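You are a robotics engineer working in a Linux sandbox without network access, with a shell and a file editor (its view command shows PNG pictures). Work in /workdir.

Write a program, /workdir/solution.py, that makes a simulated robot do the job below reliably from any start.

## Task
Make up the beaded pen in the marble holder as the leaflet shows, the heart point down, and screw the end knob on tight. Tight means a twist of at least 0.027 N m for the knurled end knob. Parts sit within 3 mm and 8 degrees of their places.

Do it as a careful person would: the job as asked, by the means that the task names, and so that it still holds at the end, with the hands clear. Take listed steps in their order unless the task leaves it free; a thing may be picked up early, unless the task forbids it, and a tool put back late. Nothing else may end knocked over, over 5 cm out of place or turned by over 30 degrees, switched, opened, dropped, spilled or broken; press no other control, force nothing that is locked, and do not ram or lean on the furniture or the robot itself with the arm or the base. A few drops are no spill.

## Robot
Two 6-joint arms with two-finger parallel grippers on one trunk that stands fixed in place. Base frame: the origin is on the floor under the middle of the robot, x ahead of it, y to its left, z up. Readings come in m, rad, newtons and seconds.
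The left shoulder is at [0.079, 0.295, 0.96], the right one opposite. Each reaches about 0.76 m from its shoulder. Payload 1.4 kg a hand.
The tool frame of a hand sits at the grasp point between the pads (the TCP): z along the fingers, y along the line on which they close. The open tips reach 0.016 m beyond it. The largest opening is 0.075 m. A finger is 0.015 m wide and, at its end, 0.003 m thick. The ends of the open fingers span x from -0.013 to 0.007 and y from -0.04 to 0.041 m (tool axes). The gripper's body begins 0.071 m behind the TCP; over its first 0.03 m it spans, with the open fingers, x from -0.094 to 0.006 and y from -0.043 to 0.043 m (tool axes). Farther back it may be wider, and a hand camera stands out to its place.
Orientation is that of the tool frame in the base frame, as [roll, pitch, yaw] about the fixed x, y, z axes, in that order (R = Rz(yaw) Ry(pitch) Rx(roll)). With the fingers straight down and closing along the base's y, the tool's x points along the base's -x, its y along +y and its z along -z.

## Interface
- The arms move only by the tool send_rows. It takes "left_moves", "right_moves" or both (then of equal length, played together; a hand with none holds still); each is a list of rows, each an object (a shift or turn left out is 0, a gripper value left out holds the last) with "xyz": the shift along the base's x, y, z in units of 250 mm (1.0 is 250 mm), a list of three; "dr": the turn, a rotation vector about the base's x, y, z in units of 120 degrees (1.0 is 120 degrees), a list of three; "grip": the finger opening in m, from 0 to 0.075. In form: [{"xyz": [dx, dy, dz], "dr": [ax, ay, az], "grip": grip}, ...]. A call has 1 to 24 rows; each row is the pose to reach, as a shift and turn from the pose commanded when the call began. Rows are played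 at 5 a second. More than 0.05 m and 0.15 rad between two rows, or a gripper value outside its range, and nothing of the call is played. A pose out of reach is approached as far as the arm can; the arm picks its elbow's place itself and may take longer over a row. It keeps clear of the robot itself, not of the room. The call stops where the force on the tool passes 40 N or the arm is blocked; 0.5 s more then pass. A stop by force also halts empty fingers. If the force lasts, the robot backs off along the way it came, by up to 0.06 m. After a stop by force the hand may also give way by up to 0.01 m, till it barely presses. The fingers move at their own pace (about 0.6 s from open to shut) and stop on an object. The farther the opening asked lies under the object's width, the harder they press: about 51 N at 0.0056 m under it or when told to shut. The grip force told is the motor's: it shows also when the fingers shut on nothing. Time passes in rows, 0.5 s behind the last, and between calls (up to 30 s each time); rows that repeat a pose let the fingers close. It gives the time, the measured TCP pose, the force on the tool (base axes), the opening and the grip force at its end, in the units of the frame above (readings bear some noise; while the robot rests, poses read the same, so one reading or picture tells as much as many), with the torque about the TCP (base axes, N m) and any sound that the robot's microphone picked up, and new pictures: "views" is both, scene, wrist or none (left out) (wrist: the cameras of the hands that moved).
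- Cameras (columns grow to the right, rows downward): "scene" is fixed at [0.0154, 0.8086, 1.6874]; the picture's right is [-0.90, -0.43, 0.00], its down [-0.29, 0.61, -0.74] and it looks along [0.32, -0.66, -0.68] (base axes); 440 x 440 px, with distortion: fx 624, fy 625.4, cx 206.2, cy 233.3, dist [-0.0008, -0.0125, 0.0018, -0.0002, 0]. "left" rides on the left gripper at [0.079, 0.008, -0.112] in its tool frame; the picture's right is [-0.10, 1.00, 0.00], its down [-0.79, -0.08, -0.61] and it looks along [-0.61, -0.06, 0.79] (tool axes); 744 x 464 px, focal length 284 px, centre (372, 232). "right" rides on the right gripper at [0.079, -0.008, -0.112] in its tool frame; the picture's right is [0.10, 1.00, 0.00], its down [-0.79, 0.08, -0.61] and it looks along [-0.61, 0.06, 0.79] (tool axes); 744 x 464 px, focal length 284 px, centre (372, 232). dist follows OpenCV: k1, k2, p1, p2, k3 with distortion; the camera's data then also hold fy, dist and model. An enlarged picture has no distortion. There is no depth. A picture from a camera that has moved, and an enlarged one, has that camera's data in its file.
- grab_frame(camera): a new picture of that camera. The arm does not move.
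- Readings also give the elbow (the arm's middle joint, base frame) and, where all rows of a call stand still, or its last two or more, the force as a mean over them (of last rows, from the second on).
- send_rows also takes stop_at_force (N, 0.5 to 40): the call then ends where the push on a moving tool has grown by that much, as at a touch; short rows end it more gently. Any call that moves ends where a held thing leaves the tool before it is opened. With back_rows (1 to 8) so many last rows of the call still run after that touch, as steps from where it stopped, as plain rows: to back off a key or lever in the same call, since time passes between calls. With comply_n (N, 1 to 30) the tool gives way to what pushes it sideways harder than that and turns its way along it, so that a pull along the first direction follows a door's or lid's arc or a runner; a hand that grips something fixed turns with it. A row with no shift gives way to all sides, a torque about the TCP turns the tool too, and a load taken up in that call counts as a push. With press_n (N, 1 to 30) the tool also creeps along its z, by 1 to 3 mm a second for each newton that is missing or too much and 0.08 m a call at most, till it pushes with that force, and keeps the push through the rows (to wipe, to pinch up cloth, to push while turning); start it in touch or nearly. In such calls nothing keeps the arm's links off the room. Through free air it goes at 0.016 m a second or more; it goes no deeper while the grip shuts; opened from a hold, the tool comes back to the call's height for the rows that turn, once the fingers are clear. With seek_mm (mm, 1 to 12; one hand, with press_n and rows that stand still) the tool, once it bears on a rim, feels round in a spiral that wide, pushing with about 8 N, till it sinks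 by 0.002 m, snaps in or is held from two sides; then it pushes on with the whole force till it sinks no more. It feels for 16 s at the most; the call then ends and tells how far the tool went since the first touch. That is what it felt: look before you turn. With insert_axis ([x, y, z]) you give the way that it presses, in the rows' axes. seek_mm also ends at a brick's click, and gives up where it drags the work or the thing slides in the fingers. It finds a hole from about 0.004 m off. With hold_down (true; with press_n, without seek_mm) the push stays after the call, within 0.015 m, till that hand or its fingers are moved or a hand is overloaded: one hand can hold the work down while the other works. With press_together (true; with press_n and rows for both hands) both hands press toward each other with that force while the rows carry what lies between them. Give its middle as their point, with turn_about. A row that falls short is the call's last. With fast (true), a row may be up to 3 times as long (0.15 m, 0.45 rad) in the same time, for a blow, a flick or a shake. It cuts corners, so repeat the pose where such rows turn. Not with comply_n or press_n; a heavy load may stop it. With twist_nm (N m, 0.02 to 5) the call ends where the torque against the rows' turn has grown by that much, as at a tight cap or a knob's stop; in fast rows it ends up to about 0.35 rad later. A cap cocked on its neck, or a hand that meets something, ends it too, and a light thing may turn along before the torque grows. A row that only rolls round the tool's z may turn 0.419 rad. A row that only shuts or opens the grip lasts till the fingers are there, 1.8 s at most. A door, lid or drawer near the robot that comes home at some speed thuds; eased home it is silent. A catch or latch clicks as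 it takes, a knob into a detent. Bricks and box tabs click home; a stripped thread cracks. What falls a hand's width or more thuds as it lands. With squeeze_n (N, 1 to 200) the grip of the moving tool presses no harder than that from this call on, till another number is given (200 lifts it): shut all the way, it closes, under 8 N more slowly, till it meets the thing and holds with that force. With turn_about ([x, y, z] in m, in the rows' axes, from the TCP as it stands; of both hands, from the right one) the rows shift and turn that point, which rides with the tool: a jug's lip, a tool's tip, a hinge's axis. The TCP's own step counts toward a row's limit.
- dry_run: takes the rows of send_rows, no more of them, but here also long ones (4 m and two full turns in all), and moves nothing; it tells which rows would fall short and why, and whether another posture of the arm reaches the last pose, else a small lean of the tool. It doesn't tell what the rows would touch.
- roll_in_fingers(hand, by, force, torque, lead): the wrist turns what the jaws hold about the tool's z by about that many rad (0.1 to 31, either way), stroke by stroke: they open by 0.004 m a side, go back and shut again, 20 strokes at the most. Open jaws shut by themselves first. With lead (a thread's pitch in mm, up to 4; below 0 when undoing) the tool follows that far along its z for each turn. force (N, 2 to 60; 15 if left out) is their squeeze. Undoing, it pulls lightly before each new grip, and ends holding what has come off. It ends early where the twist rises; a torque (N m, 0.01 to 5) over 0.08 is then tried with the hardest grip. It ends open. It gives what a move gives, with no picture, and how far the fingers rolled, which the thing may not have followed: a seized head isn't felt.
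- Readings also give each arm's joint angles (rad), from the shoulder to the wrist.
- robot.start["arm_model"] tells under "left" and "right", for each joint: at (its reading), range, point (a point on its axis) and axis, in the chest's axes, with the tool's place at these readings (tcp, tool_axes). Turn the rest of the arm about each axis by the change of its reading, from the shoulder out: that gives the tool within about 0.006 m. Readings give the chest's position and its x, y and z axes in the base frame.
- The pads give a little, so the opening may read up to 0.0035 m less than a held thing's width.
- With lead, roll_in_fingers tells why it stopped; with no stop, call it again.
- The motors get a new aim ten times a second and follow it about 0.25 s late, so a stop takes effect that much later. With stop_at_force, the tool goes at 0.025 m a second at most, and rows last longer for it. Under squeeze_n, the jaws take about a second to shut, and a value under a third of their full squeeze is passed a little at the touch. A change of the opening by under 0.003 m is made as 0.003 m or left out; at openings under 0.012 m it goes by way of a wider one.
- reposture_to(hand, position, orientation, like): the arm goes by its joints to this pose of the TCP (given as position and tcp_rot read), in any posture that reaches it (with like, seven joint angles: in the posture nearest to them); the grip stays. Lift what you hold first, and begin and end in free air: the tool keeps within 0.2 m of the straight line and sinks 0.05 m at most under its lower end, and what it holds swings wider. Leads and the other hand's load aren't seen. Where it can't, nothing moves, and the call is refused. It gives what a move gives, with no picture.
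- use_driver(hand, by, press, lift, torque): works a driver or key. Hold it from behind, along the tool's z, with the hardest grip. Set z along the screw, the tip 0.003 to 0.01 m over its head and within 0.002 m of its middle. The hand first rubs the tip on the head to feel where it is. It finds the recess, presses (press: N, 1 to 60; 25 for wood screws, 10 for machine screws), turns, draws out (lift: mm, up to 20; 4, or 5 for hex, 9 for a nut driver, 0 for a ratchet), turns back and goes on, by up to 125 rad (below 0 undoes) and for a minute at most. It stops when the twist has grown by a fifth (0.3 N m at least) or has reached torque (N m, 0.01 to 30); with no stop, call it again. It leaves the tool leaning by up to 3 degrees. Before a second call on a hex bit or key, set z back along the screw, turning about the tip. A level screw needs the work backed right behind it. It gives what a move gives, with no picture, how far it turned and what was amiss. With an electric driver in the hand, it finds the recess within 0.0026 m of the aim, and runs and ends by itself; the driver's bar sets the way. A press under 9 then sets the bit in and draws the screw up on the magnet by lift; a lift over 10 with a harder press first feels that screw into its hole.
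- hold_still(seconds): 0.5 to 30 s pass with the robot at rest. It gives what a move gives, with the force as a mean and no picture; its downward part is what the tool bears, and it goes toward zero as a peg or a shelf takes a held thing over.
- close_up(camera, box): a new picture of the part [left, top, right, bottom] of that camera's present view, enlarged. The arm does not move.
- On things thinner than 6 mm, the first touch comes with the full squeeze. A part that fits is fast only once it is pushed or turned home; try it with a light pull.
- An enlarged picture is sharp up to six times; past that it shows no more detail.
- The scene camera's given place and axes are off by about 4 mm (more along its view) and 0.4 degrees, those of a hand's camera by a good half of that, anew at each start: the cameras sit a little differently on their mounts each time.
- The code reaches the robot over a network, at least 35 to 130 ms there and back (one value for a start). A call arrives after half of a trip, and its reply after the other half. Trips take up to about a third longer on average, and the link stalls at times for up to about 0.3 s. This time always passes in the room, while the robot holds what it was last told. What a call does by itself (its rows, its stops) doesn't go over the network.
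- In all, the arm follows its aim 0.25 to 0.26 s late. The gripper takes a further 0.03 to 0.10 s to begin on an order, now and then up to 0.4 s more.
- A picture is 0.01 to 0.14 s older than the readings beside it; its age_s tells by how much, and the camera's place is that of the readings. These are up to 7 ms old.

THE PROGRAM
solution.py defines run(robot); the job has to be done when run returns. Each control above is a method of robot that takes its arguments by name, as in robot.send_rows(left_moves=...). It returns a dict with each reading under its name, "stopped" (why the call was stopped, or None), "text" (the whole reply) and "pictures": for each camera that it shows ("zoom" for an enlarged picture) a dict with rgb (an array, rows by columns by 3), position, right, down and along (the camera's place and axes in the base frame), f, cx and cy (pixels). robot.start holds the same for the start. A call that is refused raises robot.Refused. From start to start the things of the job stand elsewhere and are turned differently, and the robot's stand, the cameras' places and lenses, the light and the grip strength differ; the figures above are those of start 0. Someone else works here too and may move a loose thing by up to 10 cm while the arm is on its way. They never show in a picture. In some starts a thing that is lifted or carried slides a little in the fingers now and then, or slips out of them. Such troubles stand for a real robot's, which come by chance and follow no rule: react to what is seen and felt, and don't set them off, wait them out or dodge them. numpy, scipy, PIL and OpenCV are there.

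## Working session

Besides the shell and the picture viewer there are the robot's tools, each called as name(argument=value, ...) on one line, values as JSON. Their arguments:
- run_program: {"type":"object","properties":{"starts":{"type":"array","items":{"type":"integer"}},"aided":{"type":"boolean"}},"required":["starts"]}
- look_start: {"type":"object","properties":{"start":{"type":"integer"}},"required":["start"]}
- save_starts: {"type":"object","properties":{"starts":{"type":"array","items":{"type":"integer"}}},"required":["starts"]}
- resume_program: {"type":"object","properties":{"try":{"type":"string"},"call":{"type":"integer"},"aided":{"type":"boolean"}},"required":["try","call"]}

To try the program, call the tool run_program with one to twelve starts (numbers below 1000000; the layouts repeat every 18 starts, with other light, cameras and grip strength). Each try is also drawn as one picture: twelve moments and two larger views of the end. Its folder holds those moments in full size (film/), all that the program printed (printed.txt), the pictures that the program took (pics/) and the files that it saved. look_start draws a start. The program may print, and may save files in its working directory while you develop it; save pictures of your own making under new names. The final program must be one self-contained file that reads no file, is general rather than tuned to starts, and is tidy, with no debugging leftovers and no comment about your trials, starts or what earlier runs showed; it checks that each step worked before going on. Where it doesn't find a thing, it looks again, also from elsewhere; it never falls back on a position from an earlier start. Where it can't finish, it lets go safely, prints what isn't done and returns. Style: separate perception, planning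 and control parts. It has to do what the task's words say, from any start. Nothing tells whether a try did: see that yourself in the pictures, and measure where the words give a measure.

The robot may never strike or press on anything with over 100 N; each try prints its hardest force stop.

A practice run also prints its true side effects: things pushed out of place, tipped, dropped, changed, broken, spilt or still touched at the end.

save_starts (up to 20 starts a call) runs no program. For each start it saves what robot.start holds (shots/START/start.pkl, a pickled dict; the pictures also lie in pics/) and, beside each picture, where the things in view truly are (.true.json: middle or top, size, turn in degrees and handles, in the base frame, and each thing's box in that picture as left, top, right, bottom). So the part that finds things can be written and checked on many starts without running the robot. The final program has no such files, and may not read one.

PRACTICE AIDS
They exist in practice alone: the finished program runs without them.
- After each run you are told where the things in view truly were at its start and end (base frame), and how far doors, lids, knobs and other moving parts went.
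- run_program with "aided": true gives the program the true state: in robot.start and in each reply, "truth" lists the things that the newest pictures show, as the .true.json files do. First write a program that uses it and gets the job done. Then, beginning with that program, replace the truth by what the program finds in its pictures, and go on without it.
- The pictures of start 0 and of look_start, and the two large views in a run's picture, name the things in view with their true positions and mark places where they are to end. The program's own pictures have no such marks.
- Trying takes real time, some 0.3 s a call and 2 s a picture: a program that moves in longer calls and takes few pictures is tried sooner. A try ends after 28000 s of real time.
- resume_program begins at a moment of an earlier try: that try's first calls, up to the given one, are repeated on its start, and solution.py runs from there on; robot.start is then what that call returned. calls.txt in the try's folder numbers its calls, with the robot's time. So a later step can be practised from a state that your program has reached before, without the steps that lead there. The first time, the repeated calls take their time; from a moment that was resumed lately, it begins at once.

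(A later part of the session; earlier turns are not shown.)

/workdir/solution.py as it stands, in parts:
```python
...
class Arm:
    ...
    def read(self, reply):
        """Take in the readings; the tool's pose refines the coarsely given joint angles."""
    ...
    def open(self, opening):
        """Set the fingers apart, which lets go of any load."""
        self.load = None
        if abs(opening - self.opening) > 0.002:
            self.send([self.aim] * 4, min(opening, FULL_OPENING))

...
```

View /workdir/runs/058_start271/film.png

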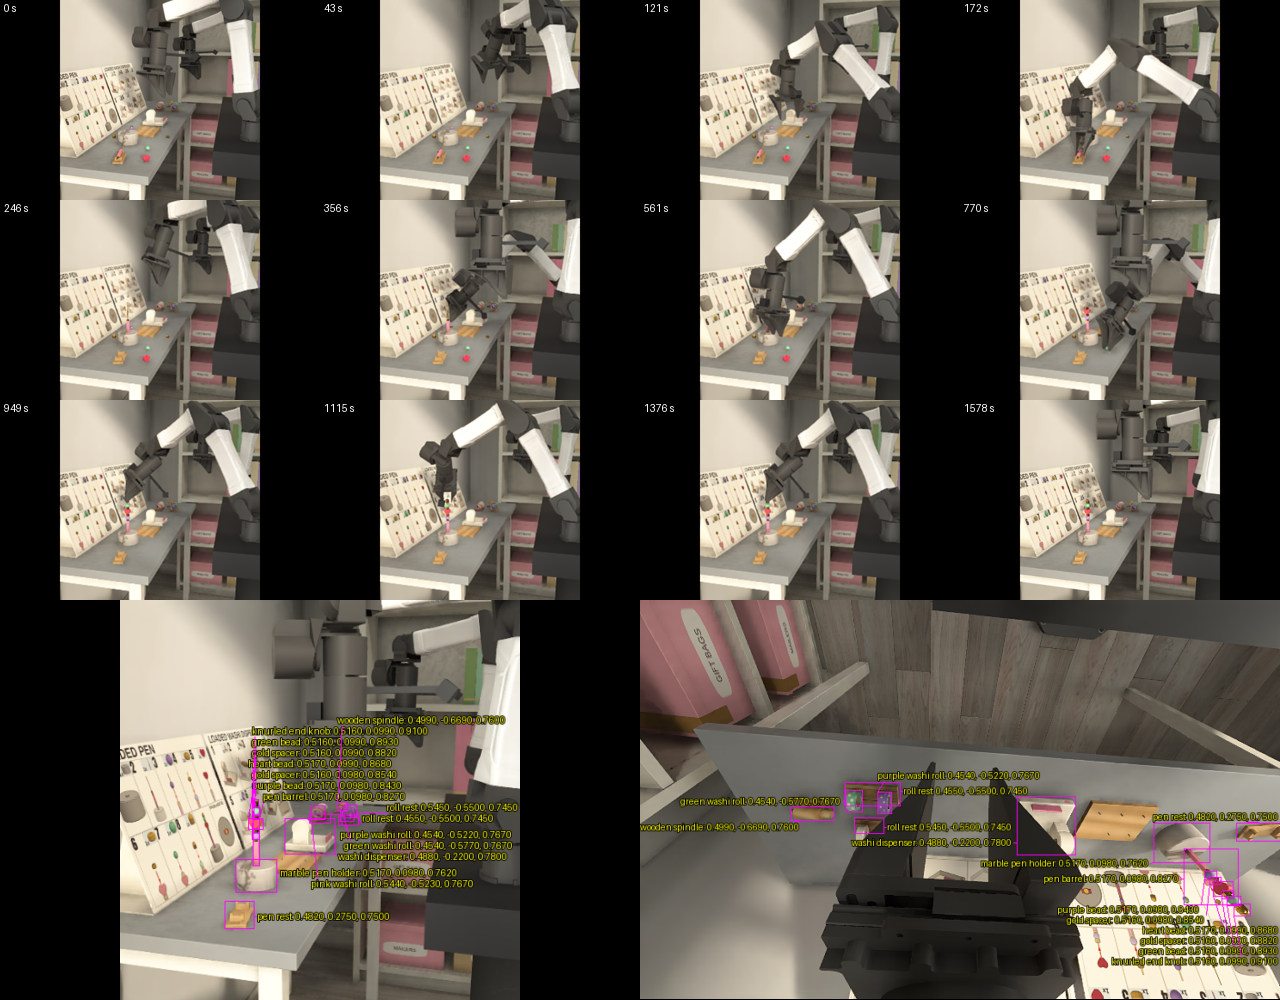

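```bash
cd /workdir && python3 - <<'E'
import glob,cv2,numpy as np,os
d='/workdir/runs/058_start271'
fs=sorted(glob.glob(d+'/pics/*.png'))
print(len(fs))
ims=[]
for f in fs[30:210]:
    im=cv2.imread(f); im=cv2.resize(im,(124,77),interpolation=cv2.INTER_AREA)[::-1,::-1].copy()
    cv2.putText(im,os.path.basename(f)[:3],(2,10),0,0.35,(0,255,255)); ims.append(im)
C=15
while len(ims)%C: ims.append(0*ims[0])
cv2.imwrite('/workdir/a.png',np.vstack([np.hstack(ims[i:i+C]) for i in range(0,len(ims),C)]))
E
```

```text
209
```

View /workdir/a.png

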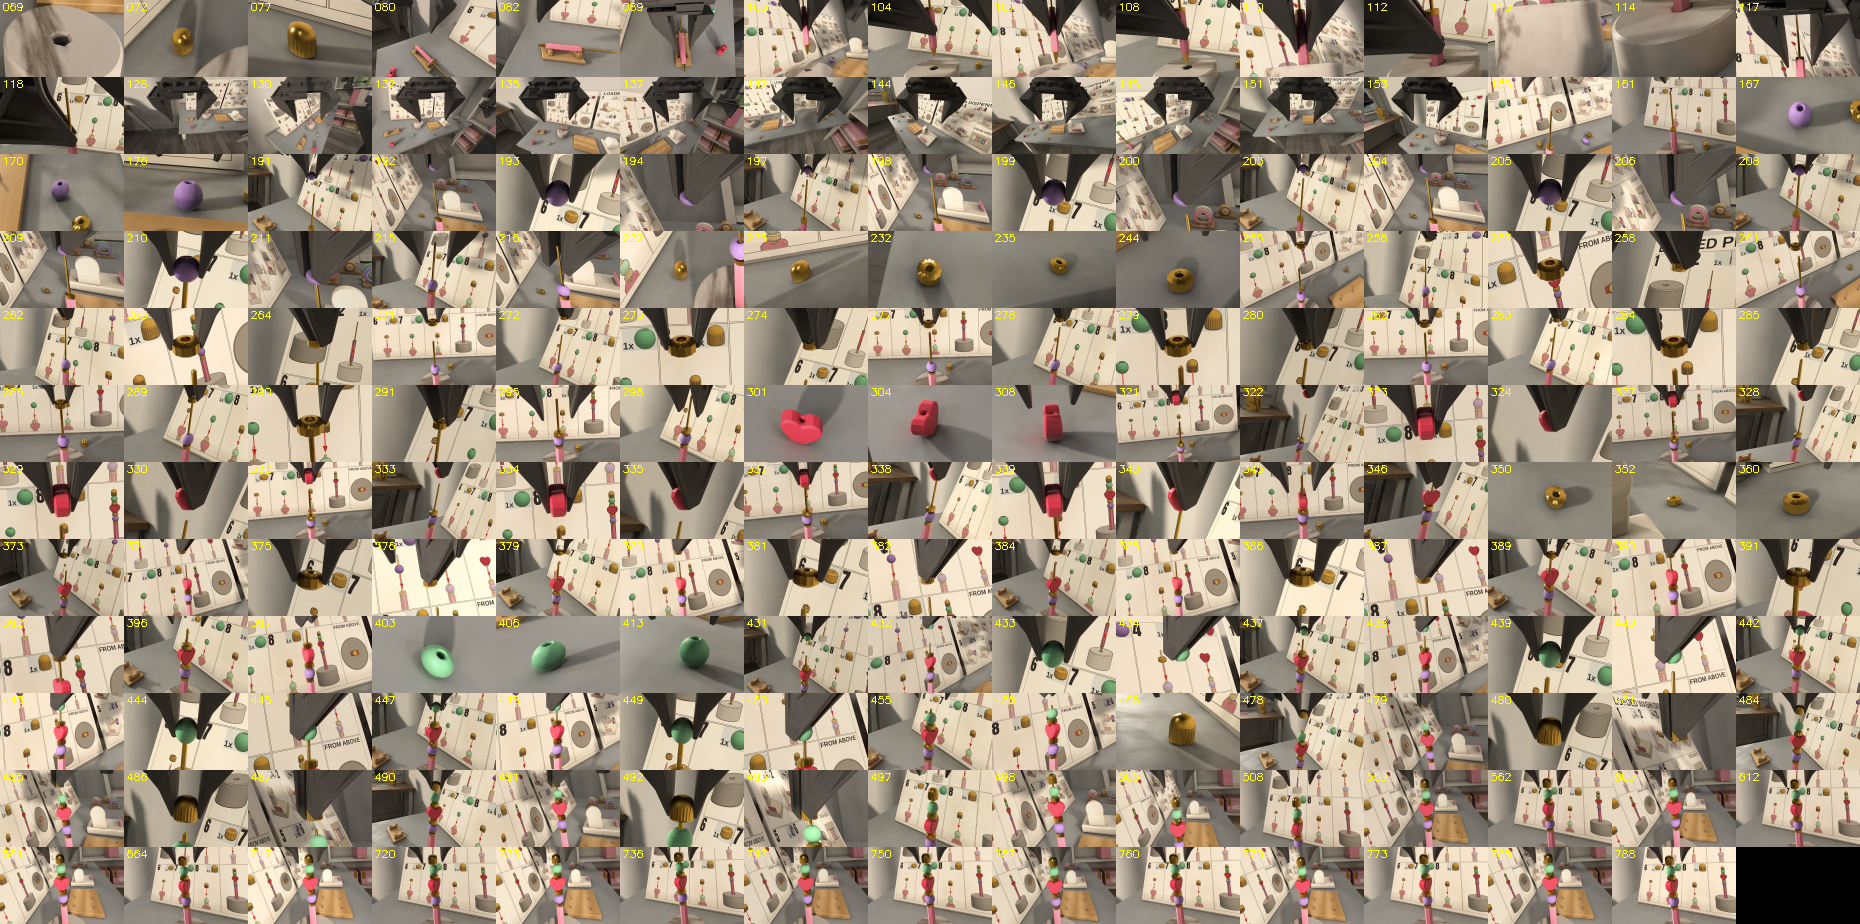

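```bash
cd /workdir && cat > dev/sheet.py <<'E'
import glob,cv2,numpy as np,os,sys
d='/workdir/runs/'+sys.argv[1]
fs=sorted(glob.glob(d+'/pics/*.png'),key=lambda f:int(os.path.basename(f).split('_')[0]))
a,b=int(sys.argv[2]),int(sys.argv[3])
ims=[]
for f in fs:
    n=int(os.path.basename(f).split('_')[0])
    if not a<=n<=b: continue
    im=cv2.imread(f); im=cv2.resize(im,(112,70),interpolation=cv2.INTER_AREA)[::-1,::-1].copy()
    cv2.putText(im,str(n),(2,10),0,0.35,(0,255,255)); ims.append(im)
C=17
while len(ims)%C: ims.append(0*ims[0])
cv2.imwrite(sys.argv[4],np.vstack([np.hstack(ims[i:i+C]) for i in range(0,len(ims),C)]))
E
python3 dev/sheet.py 058_start264 400 800 /workdir/a.png; python3 dev/sheet.py 058_start267 60 560 /workdir/b.png; python3 dev/sheet.py 058_start273 60 640 /workdir/c.png
```

```text
(no output)
```

View /workdir/a.png

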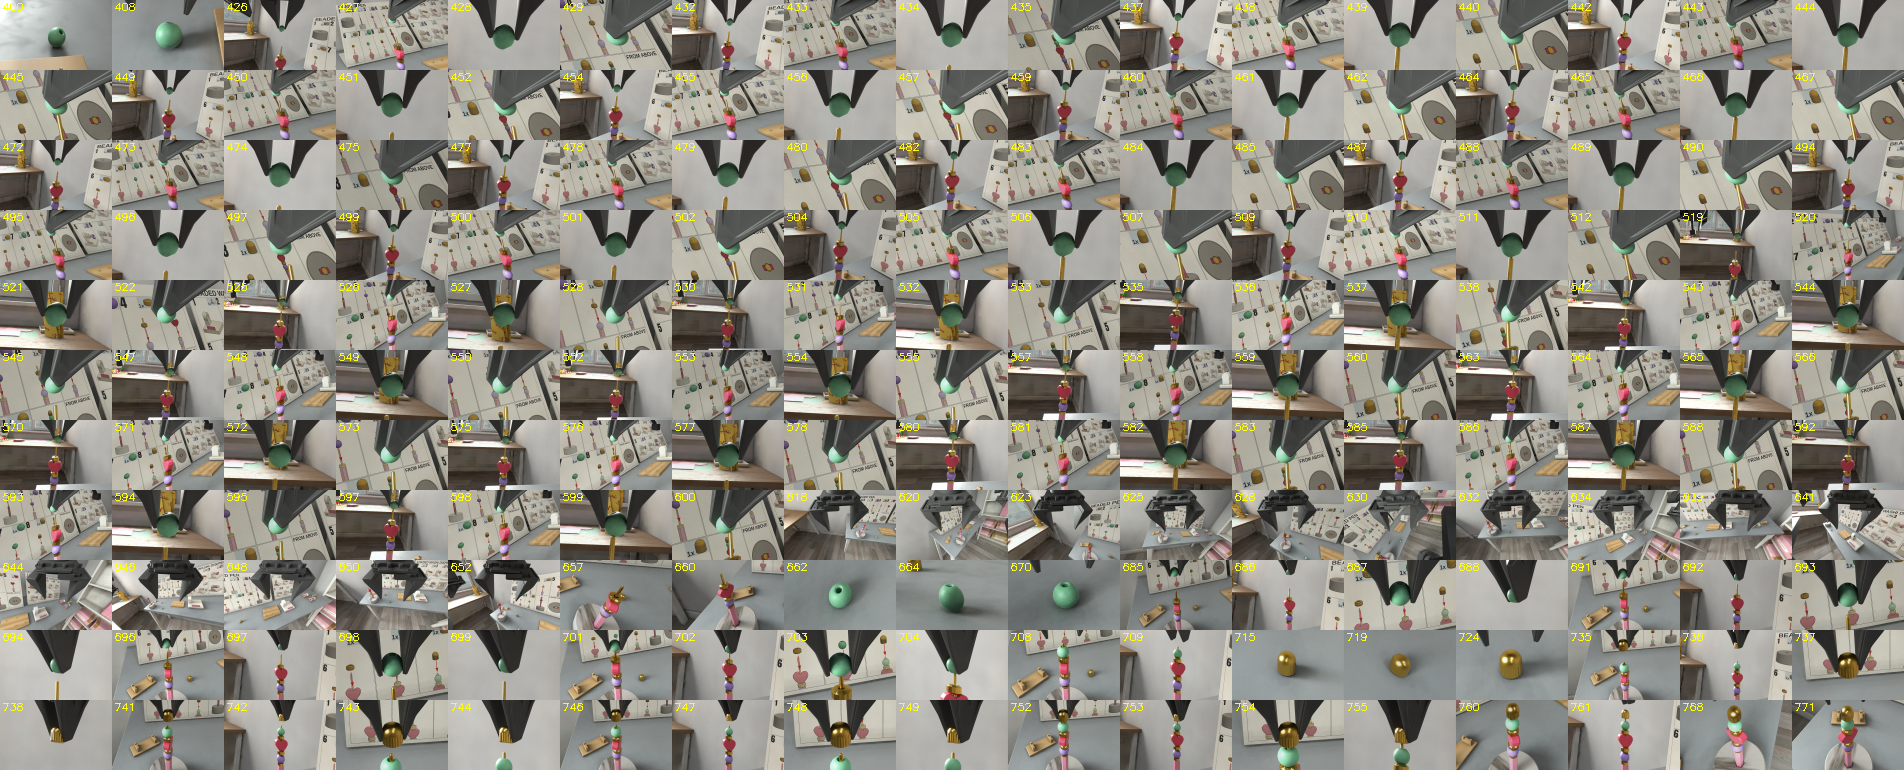

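View /workdir/b.png

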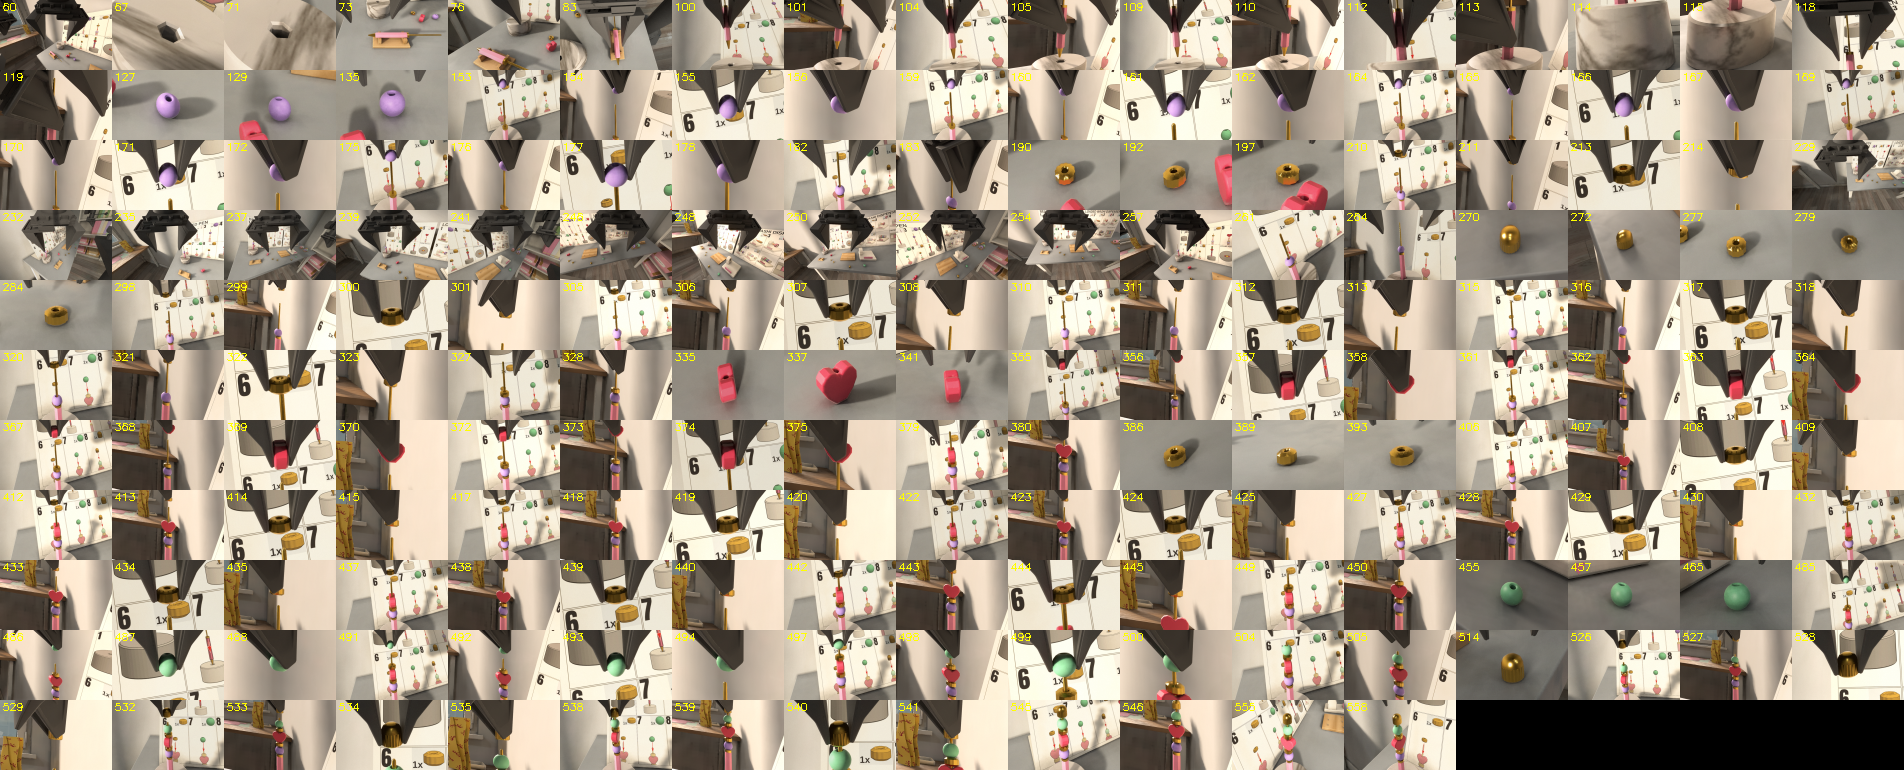

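View /workdir/c.png

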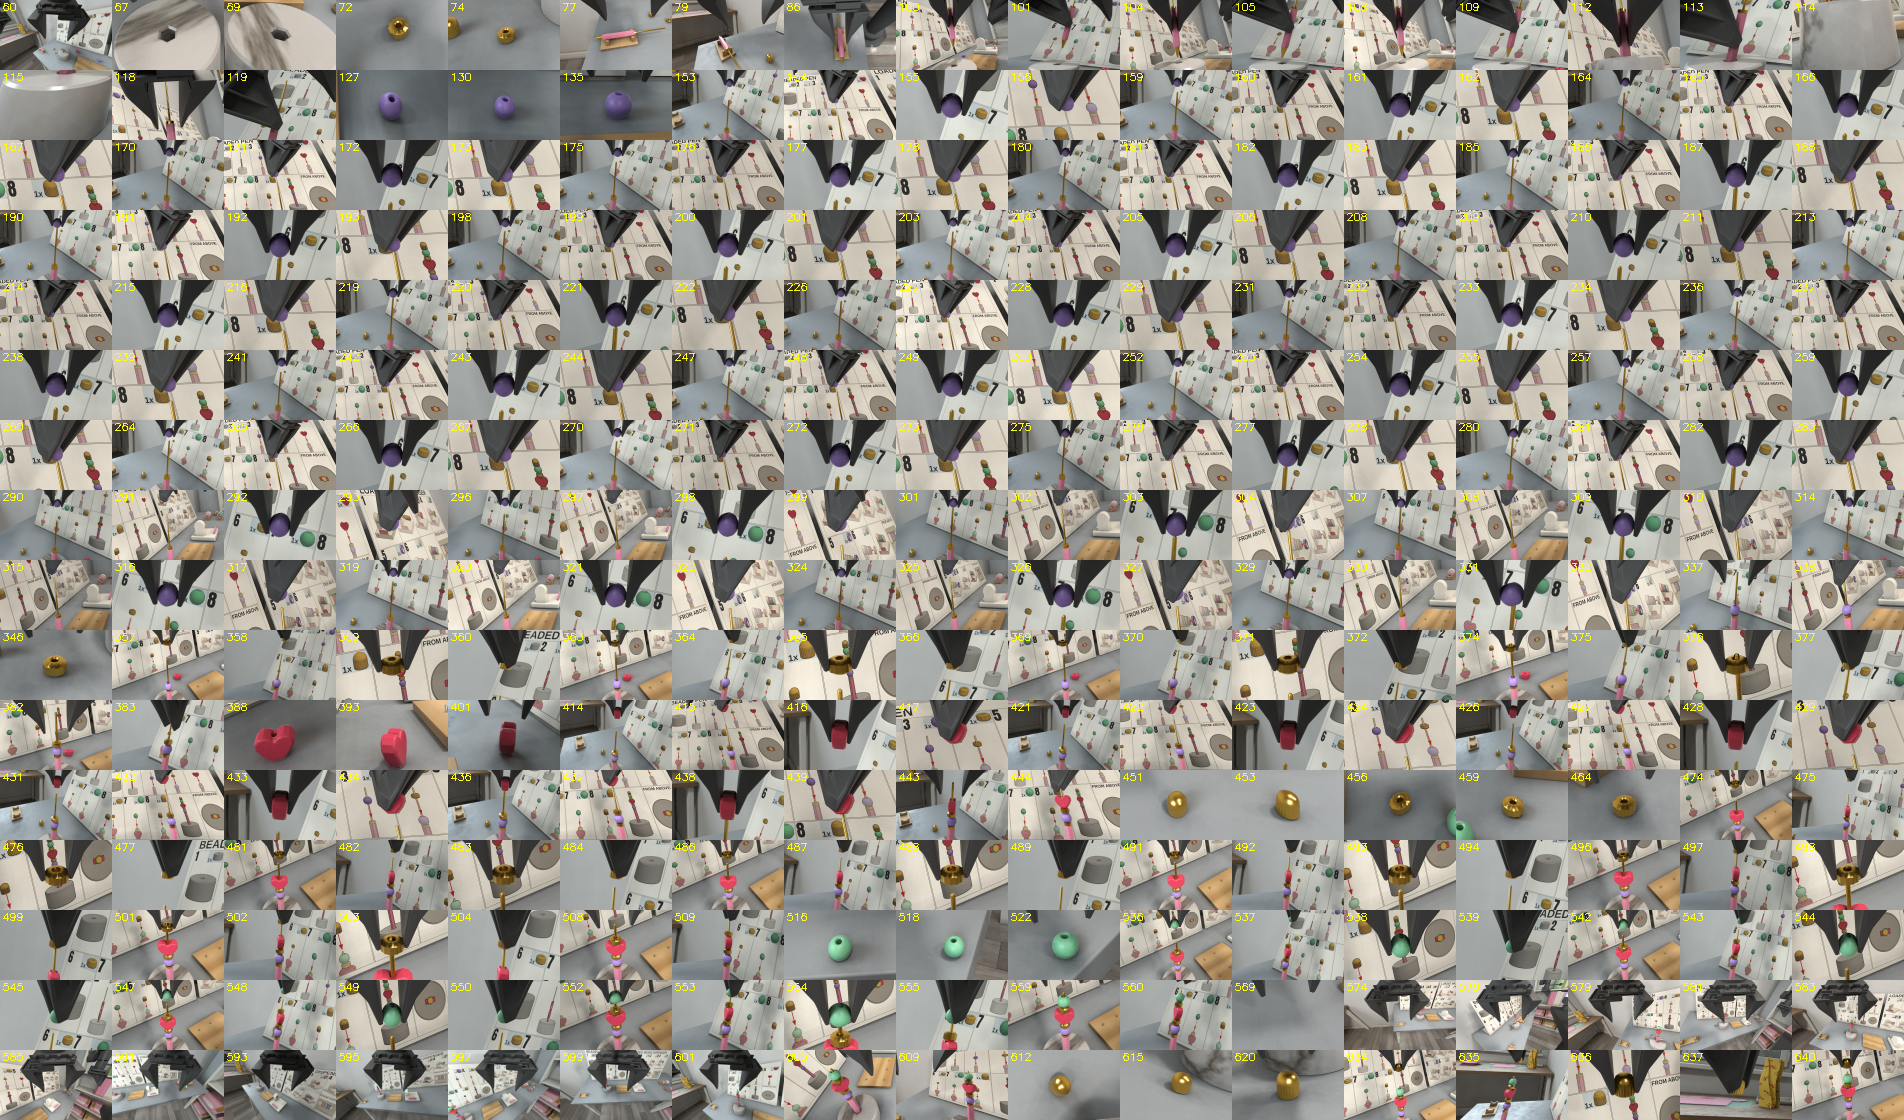

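```bash
cd /workdir && cmp solution.py runs/058_start264/solution.py && echo "solution.py is the tried file"; sed -n '/^class Screwing/,/^# The job/p' solution.py; for d in runs/046_*; do echo $d $(tail -1 $d/printed.txt | cut -c1-120); done; python3 - <<'E'
import ast,re
s=open('/workdir/solution.py').read(); t=ast.parse(s)
names=set()
for n in ast.walk(t):
    if isinstance(n,(ast.FunctionDef,ast.ClassDef)): names.add(n.name)
for n in t.body:
    if isinstance(n,ast.Assign):
        for x in ast.walk(n.targets[0]):
            if isinstance(x,ast.Name): names.add(x.id)
    if isinstance(n,(ast.Import,ast.ImportFrom)):
        for a in n.names: names.add(a.asname or a.name)
print('unused:',[n for n in names if len(re.findall(r'\b'+re.escape(n)+r'\b',s))<2 and not n.startswith('__')])
E
```

```text
solution.py is the tried file
class Screwing:
    """Turns the knob home in strokes, with the hand swinging round the pen.

    The joints' friction can pass for a twist. So the knob is first run down its whole thread, with pads that are
    light enough to slip on it at the end, and only then pulled tight by the twist that is felt.
    """

    THREAD = 6.3 * 2 * np.pi            # a little more than the knob can turn
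    PLAY = np.radians(3)                # of each stroke, lost in the socket and the pads
    SQUEEZE, FIRM_SQUEEZE = 16, 22      # N; harder pads would wring the barrel round in its socket
    TIGHT, FIRM = 0.03, 0.04            # N m
    SEATED = 0.0175                     # at most, between the middles of the knob and the last bead
    OPENING = 0.03

    def __init__(self, crew):
        self.crew, self.turned = crew, 0.0
        self.arm = self.first = self.last = self.pad = self.height = None

    def plan(self):
        """Choose the hand and its swing."""
        plans = [(*plan_strokes(arm.planner, self.crew.scene, arm.partner.planner.parked_obstacle), arm)
                 for arm in self.crew.arms]
        cost, turns, self.pad, self.arm = min(plans, key=lambda plan: plan[0])
        if np.isinf(cost):
            raise Setback("no hand can swing round the knob")
        self.first, self.last, self.height = turns[0], turns[-1], seat_of(KNOB, len(BEADS))

    def pose(self, R, lift=0.0):
        """The tool pose with the pads about the knob."""
        return self.crew.scene.pen.at(self.height + KNOB.grips[0][2]) + lift * UP - R @ self.pad, R

    def look(self, lift=0.0):
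        """Locate the pen from both ends of the swing. Tells whether the knob is down on the beads."""
        scene, views = self.crew.scene, []
        for R in (self.last, self.first):
            self.arm.move(*self.pose(R, lift), pivot=self.pad)
            views.append(self.arm.zoom([scene.pen.at(-0.02), scene.pen.at(self.height)], 0.014))
        scene.pen, views = locate_pen(views, scene.pen, len(BEADS), Part(KNOB, scene.pen.at(self.height)), slack=0.0003)
        scene.holder = scene.pen.at(MOUTH_LEVEL)
        knob = height_on_pen(views, scene.pen, KNOB, self.height)
        bead = height_on_pen(views, scene.pen, BEADS[-1], seat_of(BEADS[-1], len(BEADS) - 1))
        if knob is None or bead is None:
            raise Setback("the knob does not show over the beads")
        self.height = knob
        return knob - bead < self.SEATED

    def stroke(self, R, squeeze, **options):
        """Take the knob, swing to that rotation while righting the pen, and let go. Tells whether it resisted."""
        arm, scene = self.arm, self.crew.scene
        arm.move(*self.pose(self.first), pivot=self.pad)
        arm.settle(*self.pose(self.first), tolerance=0.0012, tries=3)
        arm.shut(squeeze)
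        if not 0.010 < arm.opening < 0.0155:
            raise Setback("the fingers have missed the knob")
        scene.pen = standing_pen(scene.holder)
        resisted = arm.move(*self.pose(R), pivot=self.pad, free=False, **options)
        arm.open(self.OPENING)
        return resisted

    def run(self):
        self.plan()
        self.crew.park(self.arm.partner)
        self.arm.open(self.OPENING)
        self.crew.travel(self.arm, *self.pose(self.last, STANDOFF))
        self.look(0.03)
        self.run_down()
        self.pull_tight()
        self.set_upright()

    def run_down(self):
        swing = norm(rotvec(self.last @ self.first.T)) - self.PLAY
        for count in range(1, 1 + int(np.ceil((self.THREAD - self.turned) / swing))):
            self.stroke(self.last, KNOB.squeeze)
            self.turned += swing
            if count % 6 == 0:
                self.look()

    def pull_tight(self):
        """Go on till the knob has stood the twist twice running and is seen to be down; then pull it up firmly."""
        stood = 0
        for count in range(1, 19):
            stood = stood + 1 if self.stroke(self.last, self.SQUEEZE, twist_nm=self.TIGHT) else 0
            if (stood >= 2 or count % 6 == 0) and self.look() and stood >= 2:
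                self.stroke(self.last, self.FIRM_SQUEEZE, twist_nm=self.FIRM)
                return
        raise Setback("the knob does not come tight")

    def set_upright(self):
        """If the pen leans, twist it once more: that centres the six-sided barrel in its socket."""
        for _ in range(4):
            if not self.look():
                raise Setback("the knob is not down on the beads")
            if angle_between(self.crew.scene.pen.axis, PLUMB[:, 2]) < np.radians(0.9):
                return
            self.stroke(self.last, self.SQUEEZE, twist_nm=self.TIGHT)
        print("The pen leans a little in its socket.")


# =============================================================================
# The job
runs/046_start106 The pen is made up and its knob is tight.
runs/046_start109 The pen is made up and its knob is tight.
runs/046_start110 The pen is made up and its knob is tight.
runs/046_start111 The pen is made up and its knob is tight.
runs/046_start112 The pen is made up and its knob is tight.
runs/046_start113 The pen is made up and its knob is tight.
runs/046_start114 The pen is made up and its knob is tight.
runs/046_start115 Not done: the green bead is not in place; the end knob is not in place; the knob is not tight
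runs/046_start116 The pen is made up and its knob is tight.
runs/046_start117 The pen is made up and its knob is tight.
runs/046_start118 The pen is made up and its knob is tight.
runs/046_start119 The pen is made up and its knob is tight.
unused: []
```

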